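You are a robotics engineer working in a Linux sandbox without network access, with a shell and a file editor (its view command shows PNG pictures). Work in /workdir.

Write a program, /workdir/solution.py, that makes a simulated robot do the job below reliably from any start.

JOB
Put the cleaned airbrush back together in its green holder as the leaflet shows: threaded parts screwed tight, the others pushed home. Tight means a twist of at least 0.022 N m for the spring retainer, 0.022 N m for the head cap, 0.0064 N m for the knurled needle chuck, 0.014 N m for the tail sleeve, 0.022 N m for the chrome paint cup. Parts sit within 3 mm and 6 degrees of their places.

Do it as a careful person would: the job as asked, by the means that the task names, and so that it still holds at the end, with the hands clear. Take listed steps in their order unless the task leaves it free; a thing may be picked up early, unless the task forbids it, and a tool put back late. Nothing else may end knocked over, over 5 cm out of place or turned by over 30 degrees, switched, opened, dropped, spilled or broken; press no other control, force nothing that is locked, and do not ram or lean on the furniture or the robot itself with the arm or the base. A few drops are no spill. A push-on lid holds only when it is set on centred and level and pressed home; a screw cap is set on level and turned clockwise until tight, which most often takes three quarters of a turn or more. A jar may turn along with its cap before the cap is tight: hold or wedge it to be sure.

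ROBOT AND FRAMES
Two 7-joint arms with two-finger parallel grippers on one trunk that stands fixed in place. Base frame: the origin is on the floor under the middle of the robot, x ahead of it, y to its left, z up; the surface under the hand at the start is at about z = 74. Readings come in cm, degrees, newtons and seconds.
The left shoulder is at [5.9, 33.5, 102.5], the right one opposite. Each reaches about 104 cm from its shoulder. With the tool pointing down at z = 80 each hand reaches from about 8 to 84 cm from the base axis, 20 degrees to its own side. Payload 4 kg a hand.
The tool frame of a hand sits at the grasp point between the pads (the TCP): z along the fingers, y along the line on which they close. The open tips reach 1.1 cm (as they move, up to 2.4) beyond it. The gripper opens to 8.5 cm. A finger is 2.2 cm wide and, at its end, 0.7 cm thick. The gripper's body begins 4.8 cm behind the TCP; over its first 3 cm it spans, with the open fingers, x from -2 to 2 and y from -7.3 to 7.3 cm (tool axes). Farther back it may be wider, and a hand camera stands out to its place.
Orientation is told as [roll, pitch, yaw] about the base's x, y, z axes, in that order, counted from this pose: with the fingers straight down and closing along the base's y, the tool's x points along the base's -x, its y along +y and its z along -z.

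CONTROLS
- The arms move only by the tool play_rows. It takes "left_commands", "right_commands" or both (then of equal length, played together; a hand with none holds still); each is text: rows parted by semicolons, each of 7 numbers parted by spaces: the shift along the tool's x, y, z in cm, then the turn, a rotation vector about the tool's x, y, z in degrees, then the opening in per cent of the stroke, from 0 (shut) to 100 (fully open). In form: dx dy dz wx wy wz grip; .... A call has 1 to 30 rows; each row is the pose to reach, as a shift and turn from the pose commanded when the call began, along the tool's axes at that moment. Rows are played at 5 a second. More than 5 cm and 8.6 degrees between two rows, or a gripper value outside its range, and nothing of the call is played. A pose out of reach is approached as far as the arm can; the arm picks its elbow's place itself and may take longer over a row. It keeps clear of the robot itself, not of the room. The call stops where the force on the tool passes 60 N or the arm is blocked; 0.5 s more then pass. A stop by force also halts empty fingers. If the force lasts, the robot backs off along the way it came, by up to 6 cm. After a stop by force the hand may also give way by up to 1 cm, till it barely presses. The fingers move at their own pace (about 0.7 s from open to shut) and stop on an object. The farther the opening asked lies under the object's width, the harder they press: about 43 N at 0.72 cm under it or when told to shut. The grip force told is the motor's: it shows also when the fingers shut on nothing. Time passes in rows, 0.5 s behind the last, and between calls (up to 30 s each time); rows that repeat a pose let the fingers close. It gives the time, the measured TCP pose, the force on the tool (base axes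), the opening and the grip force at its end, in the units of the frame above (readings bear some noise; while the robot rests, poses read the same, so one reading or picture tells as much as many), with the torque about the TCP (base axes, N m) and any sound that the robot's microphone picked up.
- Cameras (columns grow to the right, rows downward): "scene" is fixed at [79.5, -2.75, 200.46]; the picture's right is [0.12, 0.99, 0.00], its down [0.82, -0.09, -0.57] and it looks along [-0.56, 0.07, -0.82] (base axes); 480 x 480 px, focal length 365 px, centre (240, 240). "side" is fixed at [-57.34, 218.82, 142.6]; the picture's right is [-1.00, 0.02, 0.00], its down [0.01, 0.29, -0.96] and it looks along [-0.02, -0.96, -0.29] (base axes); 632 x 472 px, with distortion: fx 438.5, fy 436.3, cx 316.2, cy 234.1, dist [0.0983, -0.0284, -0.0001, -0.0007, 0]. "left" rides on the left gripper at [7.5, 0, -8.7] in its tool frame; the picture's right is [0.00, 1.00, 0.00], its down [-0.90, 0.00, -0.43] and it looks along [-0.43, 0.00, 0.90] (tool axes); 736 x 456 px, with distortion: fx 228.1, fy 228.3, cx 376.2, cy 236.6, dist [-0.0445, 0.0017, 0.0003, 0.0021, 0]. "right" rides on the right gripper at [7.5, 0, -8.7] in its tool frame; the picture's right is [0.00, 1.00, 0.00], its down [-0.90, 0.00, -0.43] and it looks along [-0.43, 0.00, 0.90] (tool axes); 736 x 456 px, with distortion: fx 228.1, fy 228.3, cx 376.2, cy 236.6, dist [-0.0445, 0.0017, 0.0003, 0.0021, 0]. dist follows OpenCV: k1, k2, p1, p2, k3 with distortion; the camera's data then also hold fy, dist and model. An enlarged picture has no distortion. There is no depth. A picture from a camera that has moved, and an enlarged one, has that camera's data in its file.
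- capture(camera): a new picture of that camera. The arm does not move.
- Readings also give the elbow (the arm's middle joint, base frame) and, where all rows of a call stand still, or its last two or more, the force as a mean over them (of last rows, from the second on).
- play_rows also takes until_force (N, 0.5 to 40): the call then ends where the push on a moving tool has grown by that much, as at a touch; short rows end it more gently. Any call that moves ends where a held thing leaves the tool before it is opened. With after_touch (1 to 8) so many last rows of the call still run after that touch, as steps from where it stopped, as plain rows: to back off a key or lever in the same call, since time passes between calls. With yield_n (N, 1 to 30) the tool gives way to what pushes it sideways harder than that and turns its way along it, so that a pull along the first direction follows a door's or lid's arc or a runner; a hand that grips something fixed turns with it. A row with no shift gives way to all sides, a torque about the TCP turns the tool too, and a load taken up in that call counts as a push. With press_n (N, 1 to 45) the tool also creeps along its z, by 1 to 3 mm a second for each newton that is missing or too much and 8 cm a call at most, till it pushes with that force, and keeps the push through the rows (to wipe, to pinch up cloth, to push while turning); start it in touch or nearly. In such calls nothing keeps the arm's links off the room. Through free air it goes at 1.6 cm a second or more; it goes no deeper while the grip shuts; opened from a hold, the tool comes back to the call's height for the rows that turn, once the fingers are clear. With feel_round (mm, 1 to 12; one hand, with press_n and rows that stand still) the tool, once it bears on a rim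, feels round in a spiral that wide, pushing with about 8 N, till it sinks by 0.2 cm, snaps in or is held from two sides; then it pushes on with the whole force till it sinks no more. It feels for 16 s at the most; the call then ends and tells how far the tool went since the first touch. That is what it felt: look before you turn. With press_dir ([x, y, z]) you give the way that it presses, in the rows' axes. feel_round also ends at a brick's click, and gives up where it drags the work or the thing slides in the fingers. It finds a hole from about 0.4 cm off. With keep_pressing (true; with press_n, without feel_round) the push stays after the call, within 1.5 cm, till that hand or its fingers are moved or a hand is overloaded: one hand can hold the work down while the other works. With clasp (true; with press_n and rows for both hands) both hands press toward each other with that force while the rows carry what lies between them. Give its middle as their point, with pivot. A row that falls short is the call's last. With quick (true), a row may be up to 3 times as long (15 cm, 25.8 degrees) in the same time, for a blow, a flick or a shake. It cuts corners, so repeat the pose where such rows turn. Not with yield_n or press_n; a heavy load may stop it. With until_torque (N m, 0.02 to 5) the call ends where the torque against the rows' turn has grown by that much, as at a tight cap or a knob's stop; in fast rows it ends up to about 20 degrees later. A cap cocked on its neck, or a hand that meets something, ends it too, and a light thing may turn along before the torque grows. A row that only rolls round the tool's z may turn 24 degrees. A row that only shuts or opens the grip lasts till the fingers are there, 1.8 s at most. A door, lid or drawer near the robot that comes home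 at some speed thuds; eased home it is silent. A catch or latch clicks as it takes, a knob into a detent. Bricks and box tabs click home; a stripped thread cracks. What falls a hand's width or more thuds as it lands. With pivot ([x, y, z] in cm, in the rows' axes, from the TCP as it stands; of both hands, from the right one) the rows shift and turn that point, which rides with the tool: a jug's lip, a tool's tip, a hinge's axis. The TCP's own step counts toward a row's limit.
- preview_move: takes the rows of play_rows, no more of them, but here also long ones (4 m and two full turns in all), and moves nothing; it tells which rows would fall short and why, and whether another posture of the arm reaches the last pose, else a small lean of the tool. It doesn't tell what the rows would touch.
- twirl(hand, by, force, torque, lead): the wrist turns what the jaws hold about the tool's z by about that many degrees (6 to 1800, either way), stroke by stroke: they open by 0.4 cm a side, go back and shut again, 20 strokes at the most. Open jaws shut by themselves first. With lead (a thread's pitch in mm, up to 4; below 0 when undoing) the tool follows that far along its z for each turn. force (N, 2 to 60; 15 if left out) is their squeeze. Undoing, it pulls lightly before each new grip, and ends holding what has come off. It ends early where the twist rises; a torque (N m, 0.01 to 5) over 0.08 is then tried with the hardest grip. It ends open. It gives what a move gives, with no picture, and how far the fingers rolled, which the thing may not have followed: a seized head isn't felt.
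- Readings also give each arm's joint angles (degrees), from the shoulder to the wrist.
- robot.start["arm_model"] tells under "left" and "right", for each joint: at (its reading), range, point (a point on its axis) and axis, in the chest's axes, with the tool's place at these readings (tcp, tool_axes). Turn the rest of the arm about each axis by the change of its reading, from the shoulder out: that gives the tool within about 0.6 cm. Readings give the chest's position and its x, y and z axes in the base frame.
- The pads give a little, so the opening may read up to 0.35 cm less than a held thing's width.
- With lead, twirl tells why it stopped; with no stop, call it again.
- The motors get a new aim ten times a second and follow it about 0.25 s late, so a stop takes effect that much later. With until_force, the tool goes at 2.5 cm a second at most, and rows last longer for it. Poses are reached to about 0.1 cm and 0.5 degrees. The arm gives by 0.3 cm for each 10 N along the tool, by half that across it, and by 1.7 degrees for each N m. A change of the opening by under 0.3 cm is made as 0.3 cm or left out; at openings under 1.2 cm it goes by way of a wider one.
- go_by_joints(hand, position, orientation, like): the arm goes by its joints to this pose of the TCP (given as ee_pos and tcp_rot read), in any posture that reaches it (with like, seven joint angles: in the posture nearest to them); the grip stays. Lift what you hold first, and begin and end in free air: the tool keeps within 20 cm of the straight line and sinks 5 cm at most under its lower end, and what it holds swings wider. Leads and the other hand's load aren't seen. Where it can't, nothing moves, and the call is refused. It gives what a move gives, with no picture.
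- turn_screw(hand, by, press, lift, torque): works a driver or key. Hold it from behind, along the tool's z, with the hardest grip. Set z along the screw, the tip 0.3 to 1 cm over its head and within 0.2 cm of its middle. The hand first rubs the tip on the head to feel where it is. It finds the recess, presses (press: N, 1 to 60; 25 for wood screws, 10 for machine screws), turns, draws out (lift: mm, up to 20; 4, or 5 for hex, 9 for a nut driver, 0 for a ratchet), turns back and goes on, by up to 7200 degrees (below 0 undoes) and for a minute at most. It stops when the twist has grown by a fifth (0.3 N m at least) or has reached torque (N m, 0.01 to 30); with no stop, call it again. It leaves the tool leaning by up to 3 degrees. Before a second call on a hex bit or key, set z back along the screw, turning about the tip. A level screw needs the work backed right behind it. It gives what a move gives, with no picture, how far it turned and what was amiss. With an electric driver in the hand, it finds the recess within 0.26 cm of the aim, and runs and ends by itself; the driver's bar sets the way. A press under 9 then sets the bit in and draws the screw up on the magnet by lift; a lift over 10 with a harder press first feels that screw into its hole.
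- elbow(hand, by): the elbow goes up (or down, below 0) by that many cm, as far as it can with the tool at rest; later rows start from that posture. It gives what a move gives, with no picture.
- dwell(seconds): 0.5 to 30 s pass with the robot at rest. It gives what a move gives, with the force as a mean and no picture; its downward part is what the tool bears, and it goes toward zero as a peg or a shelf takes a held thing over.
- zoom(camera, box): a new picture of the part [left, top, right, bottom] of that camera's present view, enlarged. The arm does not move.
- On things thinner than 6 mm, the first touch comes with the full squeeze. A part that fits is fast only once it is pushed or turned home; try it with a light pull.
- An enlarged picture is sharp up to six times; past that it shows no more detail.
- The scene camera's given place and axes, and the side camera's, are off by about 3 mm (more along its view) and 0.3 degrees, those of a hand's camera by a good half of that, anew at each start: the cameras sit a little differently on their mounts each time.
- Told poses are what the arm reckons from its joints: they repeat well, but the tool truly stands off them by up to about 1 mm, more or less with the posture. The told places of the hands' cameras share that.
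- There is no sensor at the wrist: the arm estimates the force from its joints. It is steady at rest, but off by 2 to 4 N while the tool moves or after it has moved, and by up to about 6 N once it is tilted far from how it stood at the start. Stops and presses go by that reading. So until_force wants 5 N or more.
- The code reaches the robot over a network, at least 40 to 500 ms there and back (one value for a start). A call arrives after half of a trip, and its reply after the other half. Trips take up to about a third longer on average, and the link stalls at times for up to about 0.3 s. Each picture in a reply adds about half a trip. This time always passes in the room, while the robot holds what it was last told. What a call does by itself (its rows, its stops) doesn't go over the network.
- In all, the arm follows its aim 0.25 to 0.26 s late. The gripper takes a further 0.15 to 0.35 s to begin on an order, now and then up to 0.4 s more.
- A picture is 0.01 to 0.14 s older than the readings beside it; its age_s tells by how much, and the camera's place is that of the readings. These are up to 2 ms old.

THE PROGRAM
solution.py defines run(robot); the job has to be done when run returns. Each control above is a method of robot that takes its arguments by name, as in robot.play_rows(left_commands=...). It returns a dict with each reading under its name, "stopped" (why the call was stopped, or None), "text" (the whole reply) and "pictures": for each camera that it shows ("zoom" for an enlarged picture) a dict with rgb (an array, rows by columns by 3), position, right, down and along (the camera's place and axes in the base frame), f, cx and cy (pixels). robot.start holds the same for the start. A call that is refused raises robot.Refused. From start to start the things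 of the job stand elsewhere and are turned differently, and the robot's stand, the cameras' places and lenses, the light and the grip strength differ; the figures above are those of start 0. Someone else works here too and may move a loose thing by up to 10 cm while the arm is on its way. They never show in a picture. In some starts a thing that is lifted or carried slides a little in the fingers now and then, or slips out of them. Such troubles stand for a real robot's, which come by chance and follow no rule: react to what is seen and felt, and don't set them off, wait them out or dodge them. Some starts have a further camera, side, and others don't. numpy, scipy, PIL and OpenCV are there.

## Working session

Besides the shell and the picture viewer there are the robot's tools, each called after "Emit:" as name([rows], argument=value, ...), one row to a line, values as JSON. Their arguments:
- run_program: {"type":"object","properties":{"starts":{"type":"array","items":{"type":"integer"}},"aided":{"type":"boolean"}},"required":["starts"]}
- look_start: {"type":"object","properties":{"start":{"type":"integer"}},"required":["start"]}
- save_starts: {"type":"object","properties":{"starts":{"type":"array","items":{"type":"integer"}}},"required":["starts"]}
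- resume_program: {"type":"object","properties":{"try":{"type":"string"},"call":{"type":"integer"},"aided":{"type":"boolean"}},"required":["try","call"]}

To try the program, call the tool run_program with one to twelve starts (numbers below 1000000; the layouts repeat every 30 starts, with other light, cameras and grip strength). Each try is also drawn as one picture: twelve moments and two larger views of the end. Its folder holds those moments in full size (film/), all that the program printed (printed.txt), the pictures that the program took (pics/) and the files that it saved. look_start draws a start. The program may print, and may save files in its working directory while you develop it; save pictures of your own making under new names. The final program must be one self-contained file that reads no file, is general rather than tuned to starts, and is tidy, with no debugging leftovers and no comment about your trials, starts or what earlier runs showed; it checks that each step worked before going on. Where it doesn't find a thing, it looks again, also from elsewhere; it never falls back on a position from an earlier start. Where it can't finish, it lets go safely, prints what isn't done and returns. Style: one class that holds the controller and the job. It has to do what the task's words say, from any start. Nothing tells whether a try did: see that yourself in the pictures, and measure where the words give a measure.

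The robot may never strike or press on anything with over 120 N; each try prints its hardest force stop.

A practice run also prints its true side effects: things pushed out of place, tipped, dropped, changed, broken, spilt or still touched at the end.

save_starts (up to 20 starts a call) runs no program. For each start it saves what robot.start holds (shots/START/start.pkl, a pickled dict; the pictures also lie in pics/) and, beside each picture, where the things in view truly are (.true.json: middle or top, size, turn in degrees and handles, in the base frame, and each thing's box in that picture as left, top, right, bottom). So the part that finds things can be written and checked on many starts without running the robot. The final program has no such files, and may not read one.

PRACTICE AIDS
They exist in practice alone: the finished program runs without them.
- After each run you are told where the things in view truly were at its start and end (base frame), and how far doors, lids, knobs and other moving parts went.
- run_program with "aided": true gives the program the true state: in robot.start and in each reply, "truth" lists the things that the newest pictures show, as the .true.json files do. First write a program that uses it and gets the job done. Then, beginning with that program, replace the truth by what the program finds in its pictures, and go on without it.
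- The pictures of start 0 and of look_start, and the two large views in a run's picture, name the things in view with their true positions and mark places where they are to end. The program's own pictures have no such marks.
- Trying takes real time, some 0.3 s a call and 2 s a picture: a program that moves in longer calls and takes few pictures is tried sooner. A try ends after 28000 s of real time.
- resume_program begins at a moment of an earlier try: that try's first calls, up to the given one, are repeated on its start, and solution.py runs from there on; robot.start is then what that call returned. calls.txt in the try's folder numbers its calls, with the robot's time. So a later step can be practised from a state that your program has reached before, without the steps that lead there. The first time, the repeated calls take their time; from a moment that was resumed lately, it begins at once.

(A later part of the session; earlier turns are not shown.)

```bash
cd /workdir; cat src/40_handling.py src/50_holder.py
```

```text
    # ------------------------------------------------------------------ handling
    # A grip is a pose of the tool together with the width that the fingers meet there.

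    def obstacles(self, hand, without):
        other = OTHER[hand]
        near = self.steadying == other or self.held(other) == without
        hand_there = placed(fingers(self.width(other)) + HAND_BODY, *self.pose(other)) if near else []
        return skin(self.scenery(without) + hand_there, 0.4)

    def room(self, obstacles, place, axes, opening):
        """How far a hand at this pose stays from things, from what they stand on and from the leaflet."""
        local = (obstacles - place) @ axes
        gaps = [np.linalg.norm(np.maximum(np.abs(local - piece["at"]) - piece["half"], 0), axis=1).min()
                for piece in fingers(opening) + HAND_BODY]
        corners = place + BODY_CORNERS @ axes.T
        u, _, height = self.board_place(corners).T
        return min(*gaps, (corners[:, 2] - self.ground(corners)).min(), (LEAFLET_FOOT + LEAFLET_LEAN * height - u).min())

    @staticmethod
    def opening_for(width):
        return min(STROKE, max(1.5, width + 1.1))

    def best_grip(self, hands, name, grips, then=lambda hand, place, axes: 0):
        """The hand and the grip with the most room and the easiest postures; then gives the cost of what follows."""
        options = []
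        for hand in hands:
            obstacles = self.obstacles(hand, name)
            for grip in grips:
                place, axes, width = grip
                room = min(self.room(obstacles, place - axes[:, 2] * back, axes, self.opening_for(width)) for back in (0, 2, 4))
                if room > 0.15:
                    cost = self.best_posture(hand, place, axes, 35)[0] + self.best_posture(hand, place + 12 * Z, axes, 35)[0]
                    cost += 6 * max(0, 1.2 - room) + (1 + axes[2, 2]) * 10
                    if cost < np.inf:
                        options.append((cost + then(hand, place, axes), hand, grip))
        cost, hand, grip = min(options, key=lambda option: option[0], default=(np.inf, None, None))
        return (hand, grip) if cost < np.inf else (None, None)

    def stands_up(self, name):
        return angle_between(self.loose[name][1][:, 2], Z) < 30

    def grips_from_behind(self, name, height):
        at, axes = self.loose[name]
        back, width = axes[:, 2], girth(name, height + 0.15, height + 5)
        return [(at + back * (height + tip_reach(width)), turn(back, spin) @ frame(-back, -X), width) for spin in range(0, 360, 15)]

    def grips_across(self, name, reach):
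        """Grips from above on a part that lies, with the pads reaching that far from its leading end."""
        at, axes = self.loose[name]
        back, width = axes[:, 2], girth(name, reach - 2.2, reach)
        end = at + back * reach
        if back[2] < -0.85:
            return [(end - back * tip_reach(width), turn(back, spin) @ frame(back, -X), width) for spin in range(0, 360, 15)]
        side, grips = unit(np.cross(Z, back)), []
        for lean in (0, -15, 15, -30, 30):
            z = turn(side, lean) @ -Z
            x = frame(z, back)[:, 0]
            tip = end - 1.1 * x + 0.9 * z
            corners = tip + lattice(np.array([1.1 * x, (self.opening_for(width) / 2 + 0.7) * side]), (1, 1))
            tip += z * max(0, (self.ground(corners) - 0.15 + min(0.2, width / 5) - corners[:, 2]).max()) / z[2]
            if abs(z @ back) < 0.65 and (tip - end + 0.3 * back) @ z > min(0.4, width / 2):
                grips += [(tip - z * tip_reach(width), frame(z, sign * x), width) for sign in (1, -1)]
        return grips

    def look_round(self, hand, point, swing=38, times=6):
        """Two pictures of a point, with the hand rolled to either side."""
        axes, views = self.aim[hand][1], []
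        for roll in (-swing, swing):
            self.move(hand, axes=axes @ turn(Z, roll), swing=20, rest=2)
            views.append(self.look(hand, point, times))
        self.move(hand, axes=axes, swing=20)
        return views

    def locate(self, name, views, near=None, closely=False):
        """Renews a thing's pose from close views; it counts as lost if they don't show it."""
        at, axes = self.loose[name]
        views = self.among(views, at, self.scenery(name))
        if name == "needle" and near is not None:
            views = [dict(view, near=(near, 3.0)) for view in views]
        if name in ("holder", "barrel"):
            shifts, turns = [X, Y], [4 * Z]
        elif name in STANDS and self.on_stand(name):
            shifts, turns = [0.6 * X, 0.6 * Y], []
        else:
            shifts, turns = [0.8 * X, 0.8 * Y, 0.6 * Z], across(axes[:, 2], 14)
            views = self.without_borders(views)
        if closely:
            shifts, turns = across(views[0]["tools"][views[0]["hand"]][1][:, 2], 0.3), []
        at, axes, score = self.fit(views, self.model(name), at, axes, shifts, turns)
        if score < CLEAR[name] * (0.7 if closely else 1):
            del self.loose[name]
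            raise Trouble(f"the {name} is not where it was")
        if name in PARTS and angle_between(axes[:, 2], Z) < 5:
            at, axes = at + (axes[:, 2] - Z) * length_of(name) / 2, UPRIGHT
        self.loose[name] = at, axes

    def close_in(self, hand, name, grip, grips):
        """Looks at a thing from two sides, puts the open fingers round it and looks again. Gives the grip's width."""
        place, axes, width = grip
        tips = place + axes[:, 2] * tip_reach(width)
        outside = skin(placed(self.model(name), *self.loose[name]))
        hover = place - axes[:, 2] * (((tips - outside) @ axes[:, 2]).max() + 2.0)
        self.reach(hand, hover - axes[:, 2] * 5 * (axes[2, 2] > -0.5), axes, 35)
        self.move(hand, hover, opening=self.opening_for(width), step=1.5)
        middle = tips if name == "needle" else (outside.min(axis=0) + outside.max(axis=0)) / 2
        times = 6 if name in PARTS else 3
        self.locate(name, self.look_round(hand, middle, times=times), tips)

        def renewed():
            return min(grips(), key=lambda option: np.linalg.norm(option[1] - axes), default=grip)

        place, axes, width = renewed()
        self.move(hand, place + axes[:, 2] * ((hover - place) @ axes[:, 2]), axes, rest=1)
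        self.settle(hand, place, axes, within=0.06, step=0.8)
        self.locate(name, [self.look(hand, middle, times)], tips, closely=True)
        place, axes, width = renewed()
        self.settle(hand, place, axes)
        return width

    def squeeze(self, hand, name, width):
        self.move(hand, opening=0, rest=2)
        found = self.width(hand)
        if not 0.8 * width - 0.03 < found < width + 0.15:
            self.set_opening(hand, self.opening_for(width))
            raise Trouble(f"the fingers meet {found:.2f} cm on the {name}, not {width:.2f}")

    def grasp(self, hand, name, grip, grips):
        self.release_barrel(hand)
        self.squeeze(hand, name, self.close_in(hand, name, grip, grips))
        at, axes = within(self.pose(hand), self.loose.pop(name))
        self.holding[hand] = name, (at * [1, name == "barrel", 1], axes), self.width(hand)

    def lift(self, hand, height, step=0.3):
        self.shift(hand, height * Z, step=step, rest=1)
        self.check_hold(hand)

    def check_hold(self, hand):
        name, _, width = self.holding[hand]
        if self.width(hand) < 0.5 * width:
            self.holding[hand] = None
            raise Trouble(f"the {name} has left the fingers")

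    def make_way(self, hand, point):
        """Takes the other hand out of the way of this one."""
        other = OTHER[hand]
        if self.steadying != other or np.linalg.norm((self.aim[other][0] - point)[:2]) < 22:
            self.step_aside(other)

    def let_go(self, hand, back):
        """Opens the fingers and draws the hand back along itself."""
        self.set_opening(hand, self.opening_for(self.width(hand)))
        self.holding[hand] = None
        self.shift(hand, -back * self.aim[hand][1][:, 2], step=0.8)

    def swing_to(self, hand, place, degrees=0.0, step=1.5):
        """Carries a thing level to a place, turning it about the upright by that much."""
        start, axes = self.aim[hand]
        count = int(max(np.linalg.norm(place - start) / step, abs(degrees) / 6)) + 1
        shares = np.arange(1, count + 1) / count
        self.play(hand, [(start + (place - start) * share, turn(Z, degrees * share) @ axes) for share in shares])
        self.check_hold(hand)

    def put_elsewhere(self, name, spots, hands=HANDS):
        """Moves a part to the first free spot that the same hand reaches."""
        def grips():
            if self.stands_up(name):
                return self.grips_from_behind(name, GRIPS[name][0])
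            return self.grips_across(name, 3.6 if name == "cup" else GRIPS[name][1])

        others = skin(self.scenery(name))
        for spot in (self.on_board(*spot) for spot in spots):
            if np.linalg.norm((others - spot)[:, :2], axis=1).min() > 4.5:
                def then(hand, place, axes):
                    return self.best_posture(hand, np.r_[spot[:2], place[2]], axes)[0]

                hand, grip = self.best_grip(hands, name, grips(), then)
                if hand:
                    break
        else:
            raise Trouble(f"no hand can move the {name}")
        self.make_way(hand, grip[0])
        self.grasp(hand, name, grip, grips)
        self.lift(hand, 2.0)
        self.put_down(hand, spot)

    def put_down(self, hand, spot):
        name, (place, axes) = self.held(hand), self.aim[hand]
        points = skin(placed(self.model(name), *self.held_pose(hand)) + placed(fingers(self.width(hand))[::3], place, axes))
        middle = skin(placed(self.model(name), *self.held_pose(hand))).mean(axis=0)
        goal = place + np.r_[(spot - middle)[:2], self.ground(spot) + 0.03 - points[:, 2].min()]
        height = self.highest_near(np.linspace(middle, spot, 30), 5.0, name) - BOARD_TOP + 1.0
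        self.swing_to(hand, np.r_[place[:2], goal[2] + height])
        self.swing_to(hand, goal + height * Z, step=2.0)
        self.move(hand, goal + 0.6 * Z, step=0.8)
        self.move(hand, goal, step=0.15, rest=2)
        self.loose[name] = self.held_pose(hand)
        self.let_go(hand, 4)

    def highest_near(self, path, reach, without):
        points = skin(self.scenery(without))
        near = spatial.distance.cdist(points[:, :2], path[:, :2]).min(axis=1) < reach
        return points[near, 2].max(initial=BOARD_TOP)

    def hand_over(self, giver):
        """Holds a part out by its front, and the other hand takes it from behind."""
        taker, (name, held, _) = OTHER[giver], self.holding[giver]
        height = max(FIRST_NEEDLE_GRIP if name == "needle" else GRIPS[name][0], GRIPS[name][1] + 0.1 if name != "lid" else 0)
        back, options = SIDE[taker] * Y, []
        obstacles = skin(self.scenery(), 0.4)
        for above in (13, 17, 22):
            for roll in range(0, 360, 30):
                at = self.on_board(-2, 0, above)
                give = joined((at, turn(back, roll) @ frame(back, Z)), undone(held))
                both = np.r_[obstacles, skin(placed(HAND_BODY, *give), 0.4)]
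                for sign in (1, -1):
                    take = at + back * (height + 2.4), frame(-back, sign * give[1][:, 1])
                    rooms = [self.room(obstacles, *give, 3), *(self.room(both, take[0] + back * step, take[1], 3) for step in (0, 5, 10))]
                    if min(rooms) > 1.2:
                        cost = self.best_posture(giver, *give)[0] + self.best_posture(taker, *take, 40)[0] + above / 4
                        options.append((cost, give, take))
        cost, give, take = min(options, key=lambda option: option[0], default=(np.inf, None, None))
        if cost == np.inf:
            raise Trouble(f"the hands can't pass the {name}")
        self.step_aside(taker)
        self.reach(giver, *give)
        self.check_hold(giver)
        self.loose[name] = self.held_pose(giver)

        def grips():
            place, axes, width = self.grips_from_behind(name, height)[0]
            return [(place, frame(axes[:, 2], take[1][:, 0]), width)]

        self.grasp(taker, name, grips()[0], grips)
        self.let_go(giver, 4)
        self.shift(taker, 4 * back, step=1.0)
        self.check_hold(taker)
        self.step_aside(giver)

    def take(self, name, hands):
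        """Gets a part into one of these hands, held from behind. Gives that hand."""
        if name not in self.loose:
            self.find(name)
        if self.stands_up(name):
            pickers = hands

            def grips():
                return self.grips_from_behind(name, FIRST_NEEDLE_GRIP if name == "needle" else GRIPS[name][0])
        else:
            pickers = [OTHER[hand] for hand in hands]

            def grips():
                return self.grips_across(name, GRIPS[name][1])

        hand, grip = self.best_grip(pickers, name, grips())
        if not hand:
            self.put_elsewhere(name, [(2, 0), (8, 3), (8, -4)])
            raise Trouble(f"the {name} had to be moved first")
        self.make_way(hand, grip[0])
        self.grasp(hand, name, grip, grips)
        upright = pickers is hands
        self.lift(hand, 5.5 if name == "needle" else 2.0, 0.25)
        if upright:
            return hand
        self.hand_over(hand)
        return OTHER[hand]

    # ------------------------------------------------------ the holder and barrel

    def clear_the_way(self):
        """Sets the cup and its lid aside if they lie where the holder or the hands have to go."""
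        for name in ("cup", "lid"):
            if name in self.short:
                continue
            if name not in self.loose:
                self.find(name)
            at, axes = self.loose[name]
            u, v, _ = self.board_place(at + axes[:, 2] * length_of(name) / 2)
            to_stands = min(np.hypot(u - place[0], v - place[1]) for place, *_ in STANDS.values())
            if u < -3.0 or abs(v) < 10 or to_stands < 4.5:
                self.put_elsewhere(name, PARKING)

    def holder_is_at(self, spot, front):
        at, axes = self.loose["holder"]
        return np.linalg.norm(at - self.on_board(*spot)) < 1.0 and angle_between(axes[:, 1], front) < 3

    def move_holder(self, spot, front):
        """Carries the holder by its socket, just clear of things, along the middle of the board."""
        if "holder" not in self.loose:
            self.find("holder")
        if self.holder_is_at(spot, front):
            return
        goal = self.on_board(*spot), frame(Z, np.cross(front, Z))

        def grips():
            at, axes = self.loose["holder"]
            return [(at + axes @ [0, 0.3, 6.2], frame(-Z, sign * axes[:, 1]), 2.0) for sign in (1, -1)]

        def tool_at_goal(place, axes):
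            return joined(goal, within(self.loose["holder"], (place, axes)))

        def then(hand, place, axes):
            end = tool_at_goal(place, axes)
            return self.best_posture(hand, *end)[0] + abs(heading(end[1][:, 0]) - heading(axes[:, 0])) / 60

        hand, grip = self.best_grip([hand for hand in HANDS if not self.held(hand)], "holder", grips(), then)
        if not hand:
            raise Trouble("no hand can move the holder")
        self.step_aside(OTHER[hand])
        self.grasp(hand, "holder", grip, grips)
        start, axes = self.aim[hand]
        end, end_axes = joined(goal, undone(self.holding[hand][1]))
        turning = heading(end_axes[:, 0]) - heading(axes[:, 0])
        corner = np.r_[end[0], start[1], end[2]] if spot == WORK_PLACE else end
        path = np.r_[np.linspace(start, corner, 20), np.linspace(corner, end, 20)]
        up = (self.highest_near(path, 4.3 if abs(turning) < 6 else 7.0, "holder") - BOARD_TOP + 0.8) * Z
        self.lift(hand, up[2])
        self.swing_to(hand, corner + up, step=1.0)
        self.swing_to(hand, corner + up, turning)
        self.swing_to(hand, end + up, step=1.0)
        self.settle(hand, end + 0.4 * Z, end_axes, within=0.06, step=0.4)
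        self.shift(hand, -0.5 * Z, step=0.15, rest=2)
        at, axes = self.held_pose(hand)
        self.loose["holder"] = np.r_[at[:2], BOARD_TOP], frame(Z, axes[:, 0])
        self.let_go(hand, 7)

    def grips_on_barrel(self, leans):
        """Grips on the ends of the lying barrel, with the hand leaning over its top."""
        at, axes = self.loose["barrel"]
        grips = []
        for lean in np.radians(leans):
            z = -np.cos(lean) * Z - np.sin(lean) * axes[:, 2]
            x = frame(z, -axes[:, 2])[:, 0]
            tip = at + 0.8 * axes[:, 1] + 0.4 * z + x * 1.2 * np.sin(lean)
            grips += [(tip - z * tip_reach(7.6), frame(z, sign * x), 7.6) for sign in (1, -1)]
        return grips

    def seat_barrel(self):
        """Takes the lying barrel by its ends, turns its stem down and lowers it into the holder."""
        if "barrel" not in self.loose:
            self.find("barrel")
        front = Y * np.sign(self.loose["barrel"][1][2, 0]) * -1
        self.move_holder(LOADING_PLACE, front)

        def seat(above=0.0):
            at, axes = self.loose["holder"]
            return at + (BARREL_HEIGHT + above) * Z, axes

        def grips():
            return self.grips_on_barrel([30, 20])

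        def then(hand, place, axes):
            end = joined(seat(), within(self.loose["barrel"], (place, axes)))
            room = self.room(self.obstacles(hand, "barrel"), *end, 7.6)
            return self.best_posture(hand, *end)[0] + 20 * (1 + end[1][2, 2]) + (np.inf if room < 0.2 else 0)

        hand, grip = self.best_grip(HANDS, "barrel", grips(), then)
        if not hand:
            raise Trouble("no hand can put the barrel in")
        watcher = OTHER[hand]
        self.step_aside(watcher, 24)
        self.grasp(hand, "barrel", grip, grips)
        self.lift(hand, 2.0)

        def tool(above):
            return joined(seat(above), undone(self.holding[hand][1]))

        self.move(hand, np.r_[self.aim[hand][0][:2], tool(7)[0][2]], step=1.5)
        self.move(hand, *tool(7), step=1.5, swing=6)
        self.move(hand, *tool(4), step=0.8, rest=2)
        self.check_hold(hand)
        views = [self.look(hand, seat(1)[0], 2.5), self.look(watcher, seat(0)[0], 5)]
        carried = placed(BARREL, *self.held_pose(hand), False)
        self.locate("holder", [dict(view, hiding=view["hiding"] + carried) for view in views])
        views = [self.agreeing(view, placed(HOLDER, *self.loose["holder"]), carried) for view in views]
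        self.measure_held(hand, self.among(views, seat()[0], self.scenery()), [0.8 * X, 0.8 * Z], [15 * Y])
        self.settle(hand, *tool(2.2), step=0.5)
        free = self.force(hand)
        for above in np.arange(1.9, -0.5, -0.25):
            self.shift(hand, Z * (tool(above)[0] - self.aim[hand][0]), step=0.1, rest=2)
            if (self.force(hand) - free)[2] > 6:
                break
        self.loose["barrel"] = self.held_pose(hand)
        if self.loose["barrel"][0][2] > seat(0.6)[0][2]:
            raise Trouble("the barrel doesn't go into the holder")
        self.shift(hand, 0.1 * Z)
        self.let_go(hand, 5)
        del self.loose["barrel"]
        self.barrel = seat()

    def steady_barrel(self, hand):
        """Holds the barrel from above, with the camera looking at the end where the other hand works."""
        if self.steadying == hand:
            return

        def grips():
            at, axes = self.loose["holder"]
            return [(at + axes @ [0, 0.5, BARREL_HEIGHT + 1.85], frame(-Z, -SIDE[hand] * axes[:, 1]), 1.3)]

        self.squeeze(hand, "barrel", self.close_in(hand, "holder", grips()[0], grips))
        self.steadying = hand
        place, axes = self.pose(hand)
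        barrel_axes = frame(Z, np.cross(-SIDE[hand] * axes[:, 0], Z))
        self.barrel = self.loose["holder"][0] + BARREL_HEIGHT * Z, barrel_axes

    def release_barrel(self, hand):
        if self.steadying == hand:
            self.steadying = None
            self.let_go(hand, 5)

    def watch(self, hand, name):
        """Brings a hand's camera to where it sees an upright seat from the side."""
        self.release_barrel(hand)
        at, axes = self.loose["holder"]
        way = SIDE[hand] * axes[:, 1]
        place = at + axes @ SEATS[name][0] * [1, 1, 0] + 10.5 * way + 10.3 * Z
        self.reach(hand, place + 4 * way + 9 * Z, frame(-way, Z))
        self.locate("holder", [self.look(hand, at + 5 * Z, 4)])
        self.barrel = joined(self.loose["holder"], (BARREL_HEIGHT * Z, UPRIGHT))
        self.move(hand, place, step=2.0, rest=1)
```

```bash
cd /workdir; cat src/60_parts.py; cat dev/mk.sh dev/e1.py dev/dbg.py dev/consts.py dev/off.py dev/sf.py
```

```text
    # ------------------------------------------------------------ fitting a part

    def agreeing(self, view, model, hiding=()):
        """The view, shifted so that it shows a model just where that is taken to be."""
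        middle = view["near"][0] if "near" in view else np.mean([piece["at"] for piece in model], axis=0)
        seen = dict(view, hiding=view["hiding"] + list(hiding))
        at, _, score = self.fit([seen], placed(model, -middle), middle, UPRIGHT, across(middle - view["place"], 0.55))
        if score < 0.25:
            raise Trouble("a camera doesn't show the airbrush clearly")
        return dict(view, place=view["place"] + middle - at)

    def measure_held(self, hand, views, shifts, turns):
        """Renews how a thing sits in the fingers."""
        name, pose, width = self.holding[hand]
        local = []
        for view in views:
            back = undone(view["tools"][hand])
            place, axes = joined(back, (view["place"], view["axes"]))
            local.append({key: value for key, value in view.items() if key != "near"}
                         | dict(place=place, axes=axes, hiding=placed(view["hiding"], *back)))
        at, axes, score = self.fit(local, MODELS[name], *pose, shifts, turns)
        if name in PARTS and np.radians(angle_between(axes[:, 2], -Z)) * length_of(name) < 0.08:
            at, axes, _ = self.fit(local, MODELS[name], at, frame(-Z, X), np.eye(3) * 0.15)
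        if score < 0.7 * CLEAR[name]:
            raise Trouble(f"the {name} doesn't show in the fingers")
        self.holding[hand] = name, (at, axes), width

    def seat_pose(self, name, short=0.0):
        return joined(self.barrel, self.seat(name, short))

    def working_axes(self, hand, name):
        out = self.seat_pose(name)[1][:, 2]
        return frame(-out, Z if out[2] < 0.5 else turn(Z, 15 * SIDE[hand]) @ self.barrel[1][:, 1] * SIDE[hand])

    def tool_for(self, hand, name, short, roll=0.0):
        """The pose of the tool that holds a part in line with its seat, that far short of it."""
        at, axes = self.holding[hand][1]
        tool = self.working_axes(hand, name) @ turn(Z, roll) @ frame(-axes[:, 2], X).T
        return self.seat_pose(name, short)[0] - tool @ at, tool

    def held_short(self, hand, name):
        at, axes = self.seat_pose(name)
        return (self.held_pose(hand)[0] - at) @ axes[:, 2]

    def approach_seat(self, hand, place, axes):
        back = -axes[:, 2]
        level = back[2] < 0.5
        self.reach(hand, place + (4 * back + 3 * Z) * level, axes, 45)
        self.move(hand, place, step=1.2)

    def line_up(self, hand, name):
        """Holds a part before its seat and measures both with the two hands' cameras."""
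        depth, gap = SEATS[name][2], 1.3 if name == "needle" else 2.0
        self.approach_seat(hand, *self.tool_for(hand, name, depth + gap))
        self.check_hold(hand)
        mouth, between = self.seat_pose(name, depth)[0], self.seat_pose(name, depth + gap / 2)[0]
        own, watched = [], []
        for roll in (-38, 38):
            self.move(hand, *self.tool_for(hand, name, depth + gap, roll), swing=15, rest=2)
            carried = placed(PARTS[name], *self.held_pose(hand), False)
            for views, camera, times in ((own, hand, 6), (watched, OTHER[hand], 4.5 if self.steadying else 6)):
                view = self.among([self.look(camera, between, times)], mouth, placed(HOLDER, *self.loose["holder"]))[0]
                views.append((dict(view, near=(mouth, 3.2)), carried))
        at, axes, score = self.fit([dict(view, hiding=view["hiding"] + carried) for view, carried in own],
                                   self.airbrush(), *self.barrel, np.eye(3) * 0.5)
        if score < 0.3:
            raise Trouble(f"the seat of the {name} doesn't show")
        self.barrel = at, axes
        target = placed(self.airbrush(), at, axes)
        views = [view for view, _ in own[:1]] + [self.agreeing(view, target, carried) for view, carried in watched]
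        self.measure_held(hand, self.among(views, mouth, target), [0.7 * X, 0.15 * Y, 0.8 * Z], [min(14, 40 / length_of(name)) * Y, X])

    def creep(self, hand, name, goal, limit, free):
        """Moves a part in, step by step, till it is only that short or pushes that hard. Gives its push."""
        out = self.seat_pose(name)[1][:, 2]
        push = (self.force(hand) - free) @ out
        while push < limit and (ahead := self.held_short(hand, name) - goal) > 0.04:
            self.shift(hand, -out * min(0.25, ahead + 0.03, 0.06 + (limit - push) * 0.035), step=0.1, rest=2)
            push = (self.force(hand) - free) @ out
        return push

    def nearest_in_this_grip(self, hand, name):
        """How short of its seat a part stands when the finger tips reach the barrel."""
        return GRIPS[name][0] - 0.12 - (self.holding[hand][1][0][2] - tip_reach(self.width(hand)))

    def enter(self, hand, name):
        """Slides a part in most of the way; where it catches on a rim, tries a little to each side."""
        depth = SEATS[name][2]
        goal = max(0.3, self.nearest_in_this_grip(hand, name) + 0.2)
        out = self.seat_pose(name)[1][:, 2]
        self.settle(hand, *self.tool_for(hand, name, depth + 0.55), step=0.5)
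        self.shift(hand, -0.25 * out, step=0.1, rest=3)
        free, line = self.force(hand), self.aim[hand][0]
        sides = across(out)
        tries = [(radius * np.array([np.cos(t), np.sin(t)])) @ sides for radius, count in ((0.09, 6), (0.18, 10))
                 for t in np.arange(count) * 2 * np.pi / count]
        for offset in tries:
            if self.creep(hand, name, goal, 5, free) < 5 or self.held_short(hand, name) < goal + 0.12:
                self.short[name] = self.held_short(hand, name)
                return free
            place = self.aim[hand][0] + 0.4 * out
            self.move(hand, place, step=0.2)
            self.move(hand, line + out * ((place - line) @ out) + offset, rest=2)
        self.move(hand, *self.tool_for(hand, name, depth + 1.5), step=0.3)
        raise Trouble(f"the {name} doesn't go in")

    def push_home(self, hand, name, free):
        """Pushes a part till it snaps in, wringing it a little as the push grows."""
        nearest = self.nearest_in_this_grip(hand, name)
        if nearest > 0.1:
            self.creep(hand, name, nearest + 0.2, 12, free)
            return False
        if name == "spring":
            self.creep(hand, name, 0.0, 4, free)
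            return True
        heard = len(self.sounds)
        for limit in (9, 12, 15, 19, 24, 30):
            push = self.creep(hand, name, -0.25, limit, free)
            place, axes = self.aim[hand]
            if len(self.sounds) == heard:
                self.play(hand, [(place, axes @ turn(Z, roll)) for roll in (8, 8, 0, -8, -8, 0) * 2 + (0, 0)])
            if len(self.sounds) > heard or push < limit:
                break
        self.shift(hand, -axes[:, 2] * 0.03 * push, rest=1)
        return len(self.sounds) > heard

    def screw_tight(self, hand, name, free):
        """Turns a part in strokes of the fingers till its twist has twice risen to what it needs."""
        self.creep(hand, name, 0.0, 4, free)
        axes, stops = self.working_axes(hand, name), 0
        for _ in range(36):
            place = self.pose(hand)[0]
            self.holding[hand] = None
            self.move(hand, place, opening=self.opening_for(girth(name, 0, 9)) - 0.3)
            self.move(hand, place, axes @ turn(Z, -30), swing=20, rest=1)
            text = self.call("twirl", hand=hand, by=60, force=12, torque=TWISTS[name], lead=0.7)["text"]
            self.aim[hand], self.opening[hand] = self.pose(hand), self.width(hand)
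            stops = stops + 1 if "twist at the wrist rose" in text else 0
            if stops == 2:
                break
        self.move(hand, axes=axes, swing=20)
        return stops == 2

    def measure_short(self, hand, name):
        """Measures how far a part stands short of its seat; it counts as lost if it isn't there."""
        at, axes = self.seat_pose(name, self.short[name])
        point = at + axes[:, 2] * min(length_of(name), max(length_of(name) - 1.5, 1.0))
        rest = placed(self.airbrush(without=name), *self.barrel)
        views = [self.look(hand, point), self.look(OTHER[hand], point, 4.5 if self.steadying else 6)]
        views = self.among(views, point, placed(HOLDER, *self.loose["holder"]))
        views = [self.agreeing(view, rest, placed(PARTS[name], at, axes, False)) for view in views]
        found, _, score = self.fit(self.among(views, point, rest), PARTS[name], at, axes, [0.7 * axes[:, 2], *across(axes[:, 2], 0.1)])
        if score < 0.6 * CLEAR[name]:
            del self.short[name]
            raise Trouble(f"the {name} isn't on the barrel")
        self.short[name] += (found - at) @ axes[:, 2]

    def grip_again(self, hand, name):
        """Takes a part that is on the barrel by its usual grip."""
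        at, axes = self.seat_pose(name, self.short[name])
        width = girth(name, GRIPS[name][0] + 0.15, 20)
        place, tool = at + axes[:, 2] * (GRIPS[name][0] + tip_reach(width)), self.working_axes(hand, name)
        self.set_opening(hand, self.opening_for(width))
        self.settle(hand, place, tool, step=0.5)
        free = self.force(hand)
        self.squeeze(hand, name, width)
        self.holding[hand] = name, within(self.pose(hand), (at, axes)), self.width(hand)
        return free

    def fit_part(self, name):
        out = SEATS[name][1]
        hands = HANDS if out[2] else ["left" if out[1] > 0 else "right"]
        hand = next((hand for hand in HANDS if self.held(hand) == name), None)
        if name not in self.short:
            hand = hand or self.take(name, hands)
        hand = hand or hands[-1]
        self.rise(hand)
        if np.linalg.norm((self.aim[hand][0] - self.barrel[0])[:2]) < 22 and self.steadying != OTHER[hand]:
            self.step_aside(hand, 34 if hand == "left" else 10)
        if out[2]:
            self.watch(OTHER[hand], name)
        else:
            self.steady_barrel(OTHER[hand])
        if name not in self.short:
            self.line_up(hand, name)
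            free = self.enter(hand, name)
        for _ in range(5):
            if not self.held(hand):
                free = self.grip_again(hand, name)
            home = (self.screw_tight if name in TWISTS else self.push_home)(hand, name, free)
            self.short[name] = max(0.0, self.held_short(hand, name)) if self.held(hand) else 0.0
            rear = self.seat_pose(name, self.short[name] + length_of(name))[0]
            tips = self.aim[hand][0] + self.aim[hand][1][:, 2] * 2.4
            self.let_go(hand, (tips - rear) @ self.aim[hand][1][:, 2] + 1.2)
            self.measure_short(hand, name)
            if home and abs(self.short[name]) < 0.25:
                self.shift(hand, -3 * self.aim[hand][1][:, 2], step=1.5)
                return
        raise Trouble(f"the {name} doesn't go home")
#!/bin/bash
# usage: mk.sh main.py [state.pkl]
cd /workdir; cat src/[0-8]*.py dev/consts.py dev/dbg.py "$1" > solution.py
if [ -n "$2" ]; then python3 -c "
import zlib,base64,sys;print('SAVED = %r' % base64.b64encode(zlib.compress(open('$2','rb').read())).decode())" >> solution.py; fi
python3 -m py_compile solution.py; python3 -m pyflakes solution.py 2>/dev/null | head
def run(robot):
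    j = Dev(robot)
    try:
        if not j.restore():
            j.bend_wrists_back(); j.find_board(); j.calibrate_cameras(); j.find('holder', 'barrel', 'cup', 'lid')
        if not j.barrel:
            j.clear_the_way(); j.seat_barrel()
        j.move_holder(WORK_PLACE, Y)
        for n in SEATS:
            if n not in j.done: j.fit_part(n); j.done.append(n)
    except Exception:
        j.p(traceback.format_exc()); print(traceback.format_exc()[-400:])
    j.checkpoint('end')

import pickle, sys, types, time, base64, zlib, traceback, os
np.set_printoptions(precision=2, suppress=True, linewidth=200)
L, R = HANDS
KEY = dict(holder='airbrush holder', barrel='barrel', cup='chrome', lid='cup lid', trigger='trigger', tube='needle tube', spring='return spring', retainer='retainer', nozzle='nozzle', cap='head cap', needle='long needle', chuck='chuck', tail='tail sleeve')
STATE = ('aim', 'opening', 'mount', 'sounds', 'board', 'table_edge', 'loose', 'holding', 'steadying', 'barrel', 'short', 'done')
class Dev(AirbrushJob):
    ncall = 0; nfit = 0; depth = 0; KEEP = True
    def __init__(s, robot):
        if 'arm_model' not in robot.start: robot.start['arm_model'] = ARM_MODEL
        robot.start.setdefault('pictures', {})
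        for h in HANDS:
            if h not in robot.start['pictures']:
                robot.start['pictures'][h] = dict(LENS, rgb=np.zeros((456, 736, 3), np.uint8))
        s.truth = {}; s.t0 = time.time(); s.log = open('log.txt', 'w') if hasattr(robot, 'play_rows') else sys.stdout
        super().__init__(robot)
    def p(s, *a): print('  ' * s.depth + '#%d' % s.ncall, *a, file=s.log, flush=True)
    def call(s, control, **kw):
        r = super().call(control, **kw); s.ncall += 1
        for t in r.get('truth', []): s.truth[t['name']] = t
        if control not in ('zoom', 'capture'):
            out = [l for l in r['text'].split('\n') if l and not l.startswith(('t:', 'left_', 'right_', 'chest', 'left joints allow', 'right joints allow', 'stops so far', 'head pan')) and 'as was asked' not in l and l not in ('fingers rolled: 60.0', 'strokes: 1')]
            if out: s.p('>>', ' | '.join(out)[:300])
        return r
    def say(s, h, tag='', q=False):
        N = s.now; s.p(tag, h[0], N[h + '_ee_pos'], 'F', np.round(s.force(h), 1), 'w', N[h + '_width'], round(N[h + '_finger_force']), *([N[h + '_tcp_rot'], np.round(N[h + '_joint angles'])] if q else []))
    def shot(s, h, P, times=6, name=None):
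        v = s.look(h, P, times)
        if name:
            cv2.imwrite(name + '.png', v['rgb'][:, :, ::-1]); pickle.dump((v, dict(s.truth), {k: s.pose(k) for k in HANDS}), open(name + '.pkl', 'wb'))
        return v
    def true(s, name):
        t = [t for k, t in s.truth.items() if KEY[name] in k]
        return t and 'true %s y%.0f t%.0f' % (t[0]['centre'], t[0]['yaw'], t[0]['tilt']) or ''
    def mid(s, name, pose):
        o = skin(MODELS[name]); a, x = pose
        return '%s t%.1f h%.1f' % (a + x @ (o.min(0) + o.max(0)) / 2, angle_between(x[:, 2], Z), heading(x[:, 2] if name in PARTS else x[:, 1]))
    def fit(s, views, model, at, axes, *a, **k):
        t = time.process_time(); r = super().fit(views, model, at, axes, *a, **k); who = sys._getframe(1).f_code.co_name
        if who not in ('recognise', 'overview') and s.log is not sys.stdout:
            s.nfit += 1; s.p('fit%d' % s.nfit, who, 's%.2f' % r[2], 'by', r[0] - at, Rotation.from_matrix(r[1] @ axes.T).as_rotvec(degrees=True).round(1), '%.1fs' % (time.process_time() - t))
            if s.KEEP:
                V = [dict(v, edges={}, rgb=cv2.imencode('.jpg', v['rgb'], [1, 97])[1]) for v in views]
                open(f'fit{s.nfit}.pkz', 'wb').write(zlib.compress(pickle.dumps((V, model, at, axes, a, k, r)), 1))
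        return r
    def checkpoint(s, tag):
        pickle.dump({k: getattr(s, k) for k in STATE if hasattr(s, k)} | dict(ncall=s.ncall), open(f'state_{s.ncall}.pkl', 'wb')); s.p('== state', tag, 'real %.0f cpu %.0f sim %.0f' % (time.time() - s.t0, time.process_time(), s.now['t']))
    def restore(s):
        if 'SAVED' in globals(): s.__dict__.update(pickle.loads(zlib.decompress(base64.b64decode(SAVED))))
        return 'SAVED' in globals()
def traced(name, after=None, point=False):
    def f(s, *a, **k):
        if point: s.checkpoint(name)
        s.p(name, *[x for x in a if isinstance(x, (str, int, float))]); s.depth += 1
        try:
            r = getattr(AirbrushJob, name)(s, *a, **k)
            if after: after(s, r, *a)
            return r
        finally: s.depth -= 1
    if hasattr(AirbrushJob, name): setattr(Dev, name, f)
traced('recognise', lambda s, r, *a: s.p('->', r[0], 's%.2f' % r[2], s.mid(r[0], r[1]), s.true(r[0])))
traced('locate', lambda s, r, n, *a: s.p('->', s.mid(n, s.loose[n]), s.true(n)))
traced('squeeze', lambda s, r, h, *a: s.say(h, '->', 1))
traced('measure_held', lambda s, r, h, *a: s.p('-> in hand', s.holding[h][1][0], s.holding[h][1][1][:, 2], s.mid(s.held(h), s.held_pose(h)), s.true(s.held(h))))
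traced('creep', lambda s, r, h, n, g, l, f: s.p('-> push %.1f short %.2f' % (r, s.held_short(h, n)), s.pose(h)[0], 'dF', (s.force(h) - f).round(1), 'w', s.width(h)))
traced('measure_short', lambda s, r, h, n: s.p('-> short %.2f' % s.short[n], s.mid(n, s.seat_pose(n, s.short[n])), s.true(n), 'barrel', s.barrel[0], s.true('barrel')))
for n in ('find', 'put_elsewhere', 'move_holder', 'seat_barrel', 'fit_part', 'hand_over', 'line_up', 'enter', 'push_home', 'screw_tight', 'grip_again', 'steady_barrel', 'watch'): traced(n, point=True)
for n in ('take', 'grasp', 'put_down', 'recover'): traced(n)
ARM_MODEL = {'left': {'at': [41.68, 21.5, -6.81, 81.43, 2.57, 77.18, 131.4], 'range': [[-175.0, 175.0], [-126.0, 126.0], [-175.0, 175.0], [2.0, 145.0], [-175.0, 175.0], [-117.0, 117.0], [-175.0, 175.0]], 'point': [[6.0, 33.0, -12.84], [6.36, 33.4, 0.0], [12.54, 28.75, 19.57], [17.83, 23.2, 39.17], [30.8, 7.53, 34.59], [37.62, -0.23, 32.24], [37.62, -0.25, 15.5]], 'axis': [[0.0, 0.0, -1.0], [0.6649, 0.7469, 0.0], [0.2738, -0.2437, 0.9304], [0.7426, 0.6683, -0.0435], [0.6452, -0.7313, -0.2214], [0.7499, 0.6615, 0.0003], [0.0006, -0.0003, -1.0]], 'slides': [False, False, False, False, False, False, False], 'tcp': [37.63, -0.25, 1.29], 'tool_axes': [[-1.0, -0.0003, -0.0006], [-0.0003, 1.0, -0.0003], [0.0006, -0.0003, -1.0]]}, 'right': {'at': [39.15, 34.6, 81.74, 90.43, -34.27, 84.91, -135.67], 'range': [[-175.0, 175.0], [-126.0, 126.0], [-175.0, 175.0], [2.0, 145.0], [-175.0, 175.0], [-117.0, 117.0], [-175.0, 175.0]], 'point': [[6.0, -33.0, -12.84], [6.34, -33.42, 0.0], [16.01, -26.37, 17.32], [25.62, -18.43, 34.27], [40.83, -32.52, 32.09], [48.4, -39.87, 31.16], [48.4, -39.89, 14.41]], 'axis': [[0.0, 0.0, 1.0], [-0.6314, 0.7755, 0.0], [-0.4404, -0.3586, -0.8231], [0.5409, 0.6257, -0.562],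 [-0.7132, 0.6954, 0.0878], [0.698, 0.7161, -0.0013], [0.0002, 0.0017, 1.0]], 'slides': [False, False, False, False, False, False, False], 'tcp': [48.4, -39.91, 0.21], 'tool_axes': [[-1.0, -0.0011, 0.0002], [-0.0011, 1.0, -0.0017], [-0.0002, -0.0017, -1.0]]}}
LENS = {'f': 228.1, 'fy': 228.3, 'cx': 376.2, 'cy': 236.6, 'dist': [-0.0445, 0.0017, 0.0003, 0.0021, 0.0]}
import glob, os, sys
os.chdir('/workdir'); sys.path.insert(0, 'dev')
exec(''.join(open(f).read() for f in sorted(glob.glob('src/[0-8]*.py')) + ['dev/consts.py', 'dev/dbg.py']))
from mont import mont
J = Dev(types.SimpleNamespace(start=pickle.load(open('shots/0/start.pkl', 'rb'))))
def load(f):
    v, T, P = pickle.load(open(f + '.pkl', 'rb'))
    if 'place' not in v: v = J.as_view('left', v); T = {t['name']: t for t in T}
    return v, T, P
def ray(v, px): return unit(v['axes'] @ np.r_[(np.array(px, float) - v['centre']) / v['focal'], 1])
def circles(v, base, axis, prof, scale=2, box=None, col=(0, 0, 255)):
    im = cv2.resize(v['rgb'][:, :, ::-1], None, fx=scale, fy=scale, interpolation=cv2.INTER_CUBIC); A = frame(axis, [0.3, 0.5, 0.81])
    t = np.radians(np.arange(0, 360, 10))
    for h, r in prof:
        for p in J.project(v, np.array(base) + A[:, 2] * h + r * (np.outer(np.cos(t), A[:, 0]) + np.outer(np.sin(t), A[:, 1]))):
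            cv2.circle(im, tuple(int(round((x + .5) * scale - .5)) for x in p), 1, col, -1)
    return im if box is None else im[box[1] * scale:box[3] * scale, box[0] * scale:box[2] * scale]
def rect(v, base, axis, h0, h1, r=1.0, ppc=200, grid=0.5):
    """picture laid on the plane through the axis that faces the camera; axis runs to the right"""
    axis = unit(axis); base = np.array(base, float); side = unit(np.cross(axis, v['place'] - base))
    hs = np.arange(h0, h1, 1 / ppc); rs = np.arange(-r, r, 1 / ppc)
    P = base + hs[None, :, None] * axis + rs[:, None, None] * side
    im = cv2.remap(v['rgb'][:, :, ::-1], J.project(v, P).astype(np.float32), None, cv2.INTER_CUBIC)
    for h in np.arange(np.ceil(h0 / .1) * .1, h1, .1):
        big = abs(h / grid - round(h / grid)) < 1e-3; x = int((h - h0) * ppc)
        cv2.line(im, (x, 0), (x, 14 if big else 6), (0, 255, 255)); cv2.line(im, (x, len(rs)), (x, len(rs) - (14 if big else 6)), (0, 255, 255))
        if big:
            cv2.putText(im, '%.1f' % h, (x - 10, 26), 0, .4, (0, 255, 255))
            for q in np.arange(-np.floor(r / .1) * .1, r, .1): cv2.circle(im, (x, int((q + r) * ppc)), 2 if abs(q / .5 - round(q / .5)) < 1e-3 else 1, (0, 0, 255), -1)
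    return im
def overlay(v, model, scale=2, around=None, size=(360, 360), pixels=5):
    im = cv2.resize(v['rgb'][:, :, ::-1], None, fx=scale, fy=scale, interpolation=cv2.INTER_CUBIC)
    pts, ang = J.drawing(v, model + v.get('hiding', []), pixels); sp = (J.project(v, pts) + .5) * scale - .5
    for p in sp: cv2.circle(im, tuple(int(round(x)) for x in p), 1, (0, 0, 255), -1)
    c = (sp.min(0) + sp.max(0)) / 2 if around is None else (J.project(v, around) + .5) * scale
    return cv2.getRectSubPix(im, size, tuple(map(float, c))) if size else im
def tru(T, name): return [t for n, t in T.items() if name in n][0]
def loadfit(run, n):
    V, model, at, axes, a, k, r = pickle.loads(zlib.decompress(open(glob.glob(f'runs/{run}*/fit{n}.pkz')[0], 'rb').read()))
    return [dict(v, rgb=cv2.imdecode(v['rgb'], 1)) for v in V], model, at, axes, a, k, r
def show(V, model, at, axes, size=380):
    out = []
    for v in V:
        pts, _ = J.drawing(v, placed(model, at, axes), 6); sp = J.project(v, pts if len(pts) else at[None]); span = max(np.ptp(sp, axis=0).max() * 1.3, 130); sc = size / span; c = (sp.min(0) + sp.max(0)) / 2
        M = np.array([[sc, 0, size / 2 - c[0] * sc], [0, sc, size / 2 - c[1] * sc]]); im = cv2.warpAffine(v['rgb'][:, :, ::-1], M, (size, size), flags=cv2.INTER_CUBIC if sc > 1 else cv2.INTER_AREA)
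        for p in J.project(v, J.drawing(v, placed(model, at, axes), 7 / sc)[0]): cv2.circle(im, tuple(int(round(x)) for x in M @ [*p, 1]), 1, (0, 0, 255), -1)
        out.append(im)
    return out
exec(open('/workdir/dev/off.py').read())
ims = []
for n in sys.argv[2:]:
    V, model, at, axes, a, k, r = loadfit(sys.argv[1], n)
    for im in show(V, model, *r[:2]): cv2.putText(im, f'{n} s{r[2]:.2f}', (4, 14), 0, .5, (0, 255, 255)); ims.append(im)
mont(ims, 'v/a.png', min(4, len(ims)))
```

```bash
cd /workdir; cat runs/047_start7/log.txt | cut -c1-220; ls runs/047_start7 | head -50
```

```text
#15 fit1 calibrate s1.02 by [ 0.05  0.   -0.17] [ 0.1 -0.  -0.2] 0.9s
#18 fit2 calibrate s1.05 by [ 0.14 -0.07 -0.03] [ 0.2  0.  -0.1] 0.8s
#18 == state find real 42 cpu 3 sim 68
#18 find holder barrel cup lid
  #22 recognise left
    #24 -> holder s0.63 [ 42.94 -11.47  78.55] t0.0 h90.1 true [43.0, -11.5, 78.5] y-90 t0
  #24 recognise left
    #26 -> barrel s0.27 [ 56.83 -17.65  75.55] t90.0 h262.6 true [32.7, -11.8, 75.5] y0 t89
  #26 recognise left
    #28 -> barrel s0.55 [ 33.24 -11.48  75.55] t90.0 h90.0 true [32.7, -11.8, 75.5] y0 t89
  #28 recognise left
    #30 -> lid s0.85 [ 53.5  -14.49  75.8 ] t0.1 h49.3 true [53.5, -14.4, 75.8] y-143 t0
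  #30 recognise left
    #32 -> cup s0.63 [41.63  6.61 76.03] t66.4 h248.2 true [41.3, 6.8, 76.0] y75 t69
#32 == state put_elsewhere real 81 cpu 22 sim 73
#32 put_elsewhere lid
  #33 grasp right lid
    #41 locate lid
      #41 fit3 locate s0.56 by [ 0.18 -0.03 -0.02] [ 0.  -0.3  0. ] 2.8s
      #41 -> [ 53.68 -14.52  75.78] t0.0 h0.0 true [53.5, -14.4, 75.8] y-143 t0
    #44 locate lid
      #44 fit4 locate s0.65 by [ 0.07  0.04 -0.  ] [0. 0. 0.] 0.4s
      #44 -> [ 53.75 -14.48  75.78] t0.0 h0.0 true [53.5, -14.4, 75.8] y-143 t0
    #52 squeeze right lid 1.2
      #53 -> r [53.74, -14.44, 78.29] F [-2.1  2.   0.7] w 1.21 44 [-0.2, -0.2, 30.0] [ 54.  58.  58.  94. 125. -62.  51.]
  #54 put_down right
#60 == state seat_barrel real 126 cpu 26 sim 146
#60 seat_barrel
  #60 == state move_holder real 126 cpu 26 sim 146
  #60 move_holder
    #60 grasp right holder
      #69 locate holder
        #69 fit5 locate s0.46 by [ 0.41 -0.02  0.  ] [0. 0. 0.] 3.3s
        #69 -> [ 43.34 -11.49  78.55] t0.0 h90.1 true [43.0, -11.5, 78.5] y-90 t0
      #73 locate holder
        #73 fit6 locate s0.39 by [-0.07 -0.23  0.  ] [0. 0. 0.] 0.7s
        #73 -> [ 43.27 -11.72  78.55] t0.0 h90.1 true [43.0, -11.5, 78.5] y-90 t0
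      #74 squeeze right holder 2.0
        #75 -> r [43.27, -11.43, 81.11] F [-1.4  1.4  0.6] w 1.83 44 [-0.2, 0.1, 90.1] [ 70.  51.  65. 110. 125. -59. 111.]
#83 Traceback (most recent call last):
  File "solution.py", line 1610, in run
    j.clear_the_way(); j.seat_barrel()
                       ~~~~~~~~~~~~~^^
  File "solution.py", line 1591, in f
    r = getattr(AirbrushJob, name)(s, *a, **k)
  File "solution.py", line 1272, in seat_barrel
    raise Trouble("no hand can put the barrel in")
<run_path>.Trouble: no hand can put the barrel in

#83 == state end real 170 cpu 31 sim 189
calls.txt
film
film.png
fit1.pkz
fit2.pkz
fit3.pkz
fit4.pkz
fit5.pkz
fit6.pkz
log.txt
pics
printed.txt
solution.py
state_18.pkl
state_32.pkl
state_60.pkl
state_83.pkl
```

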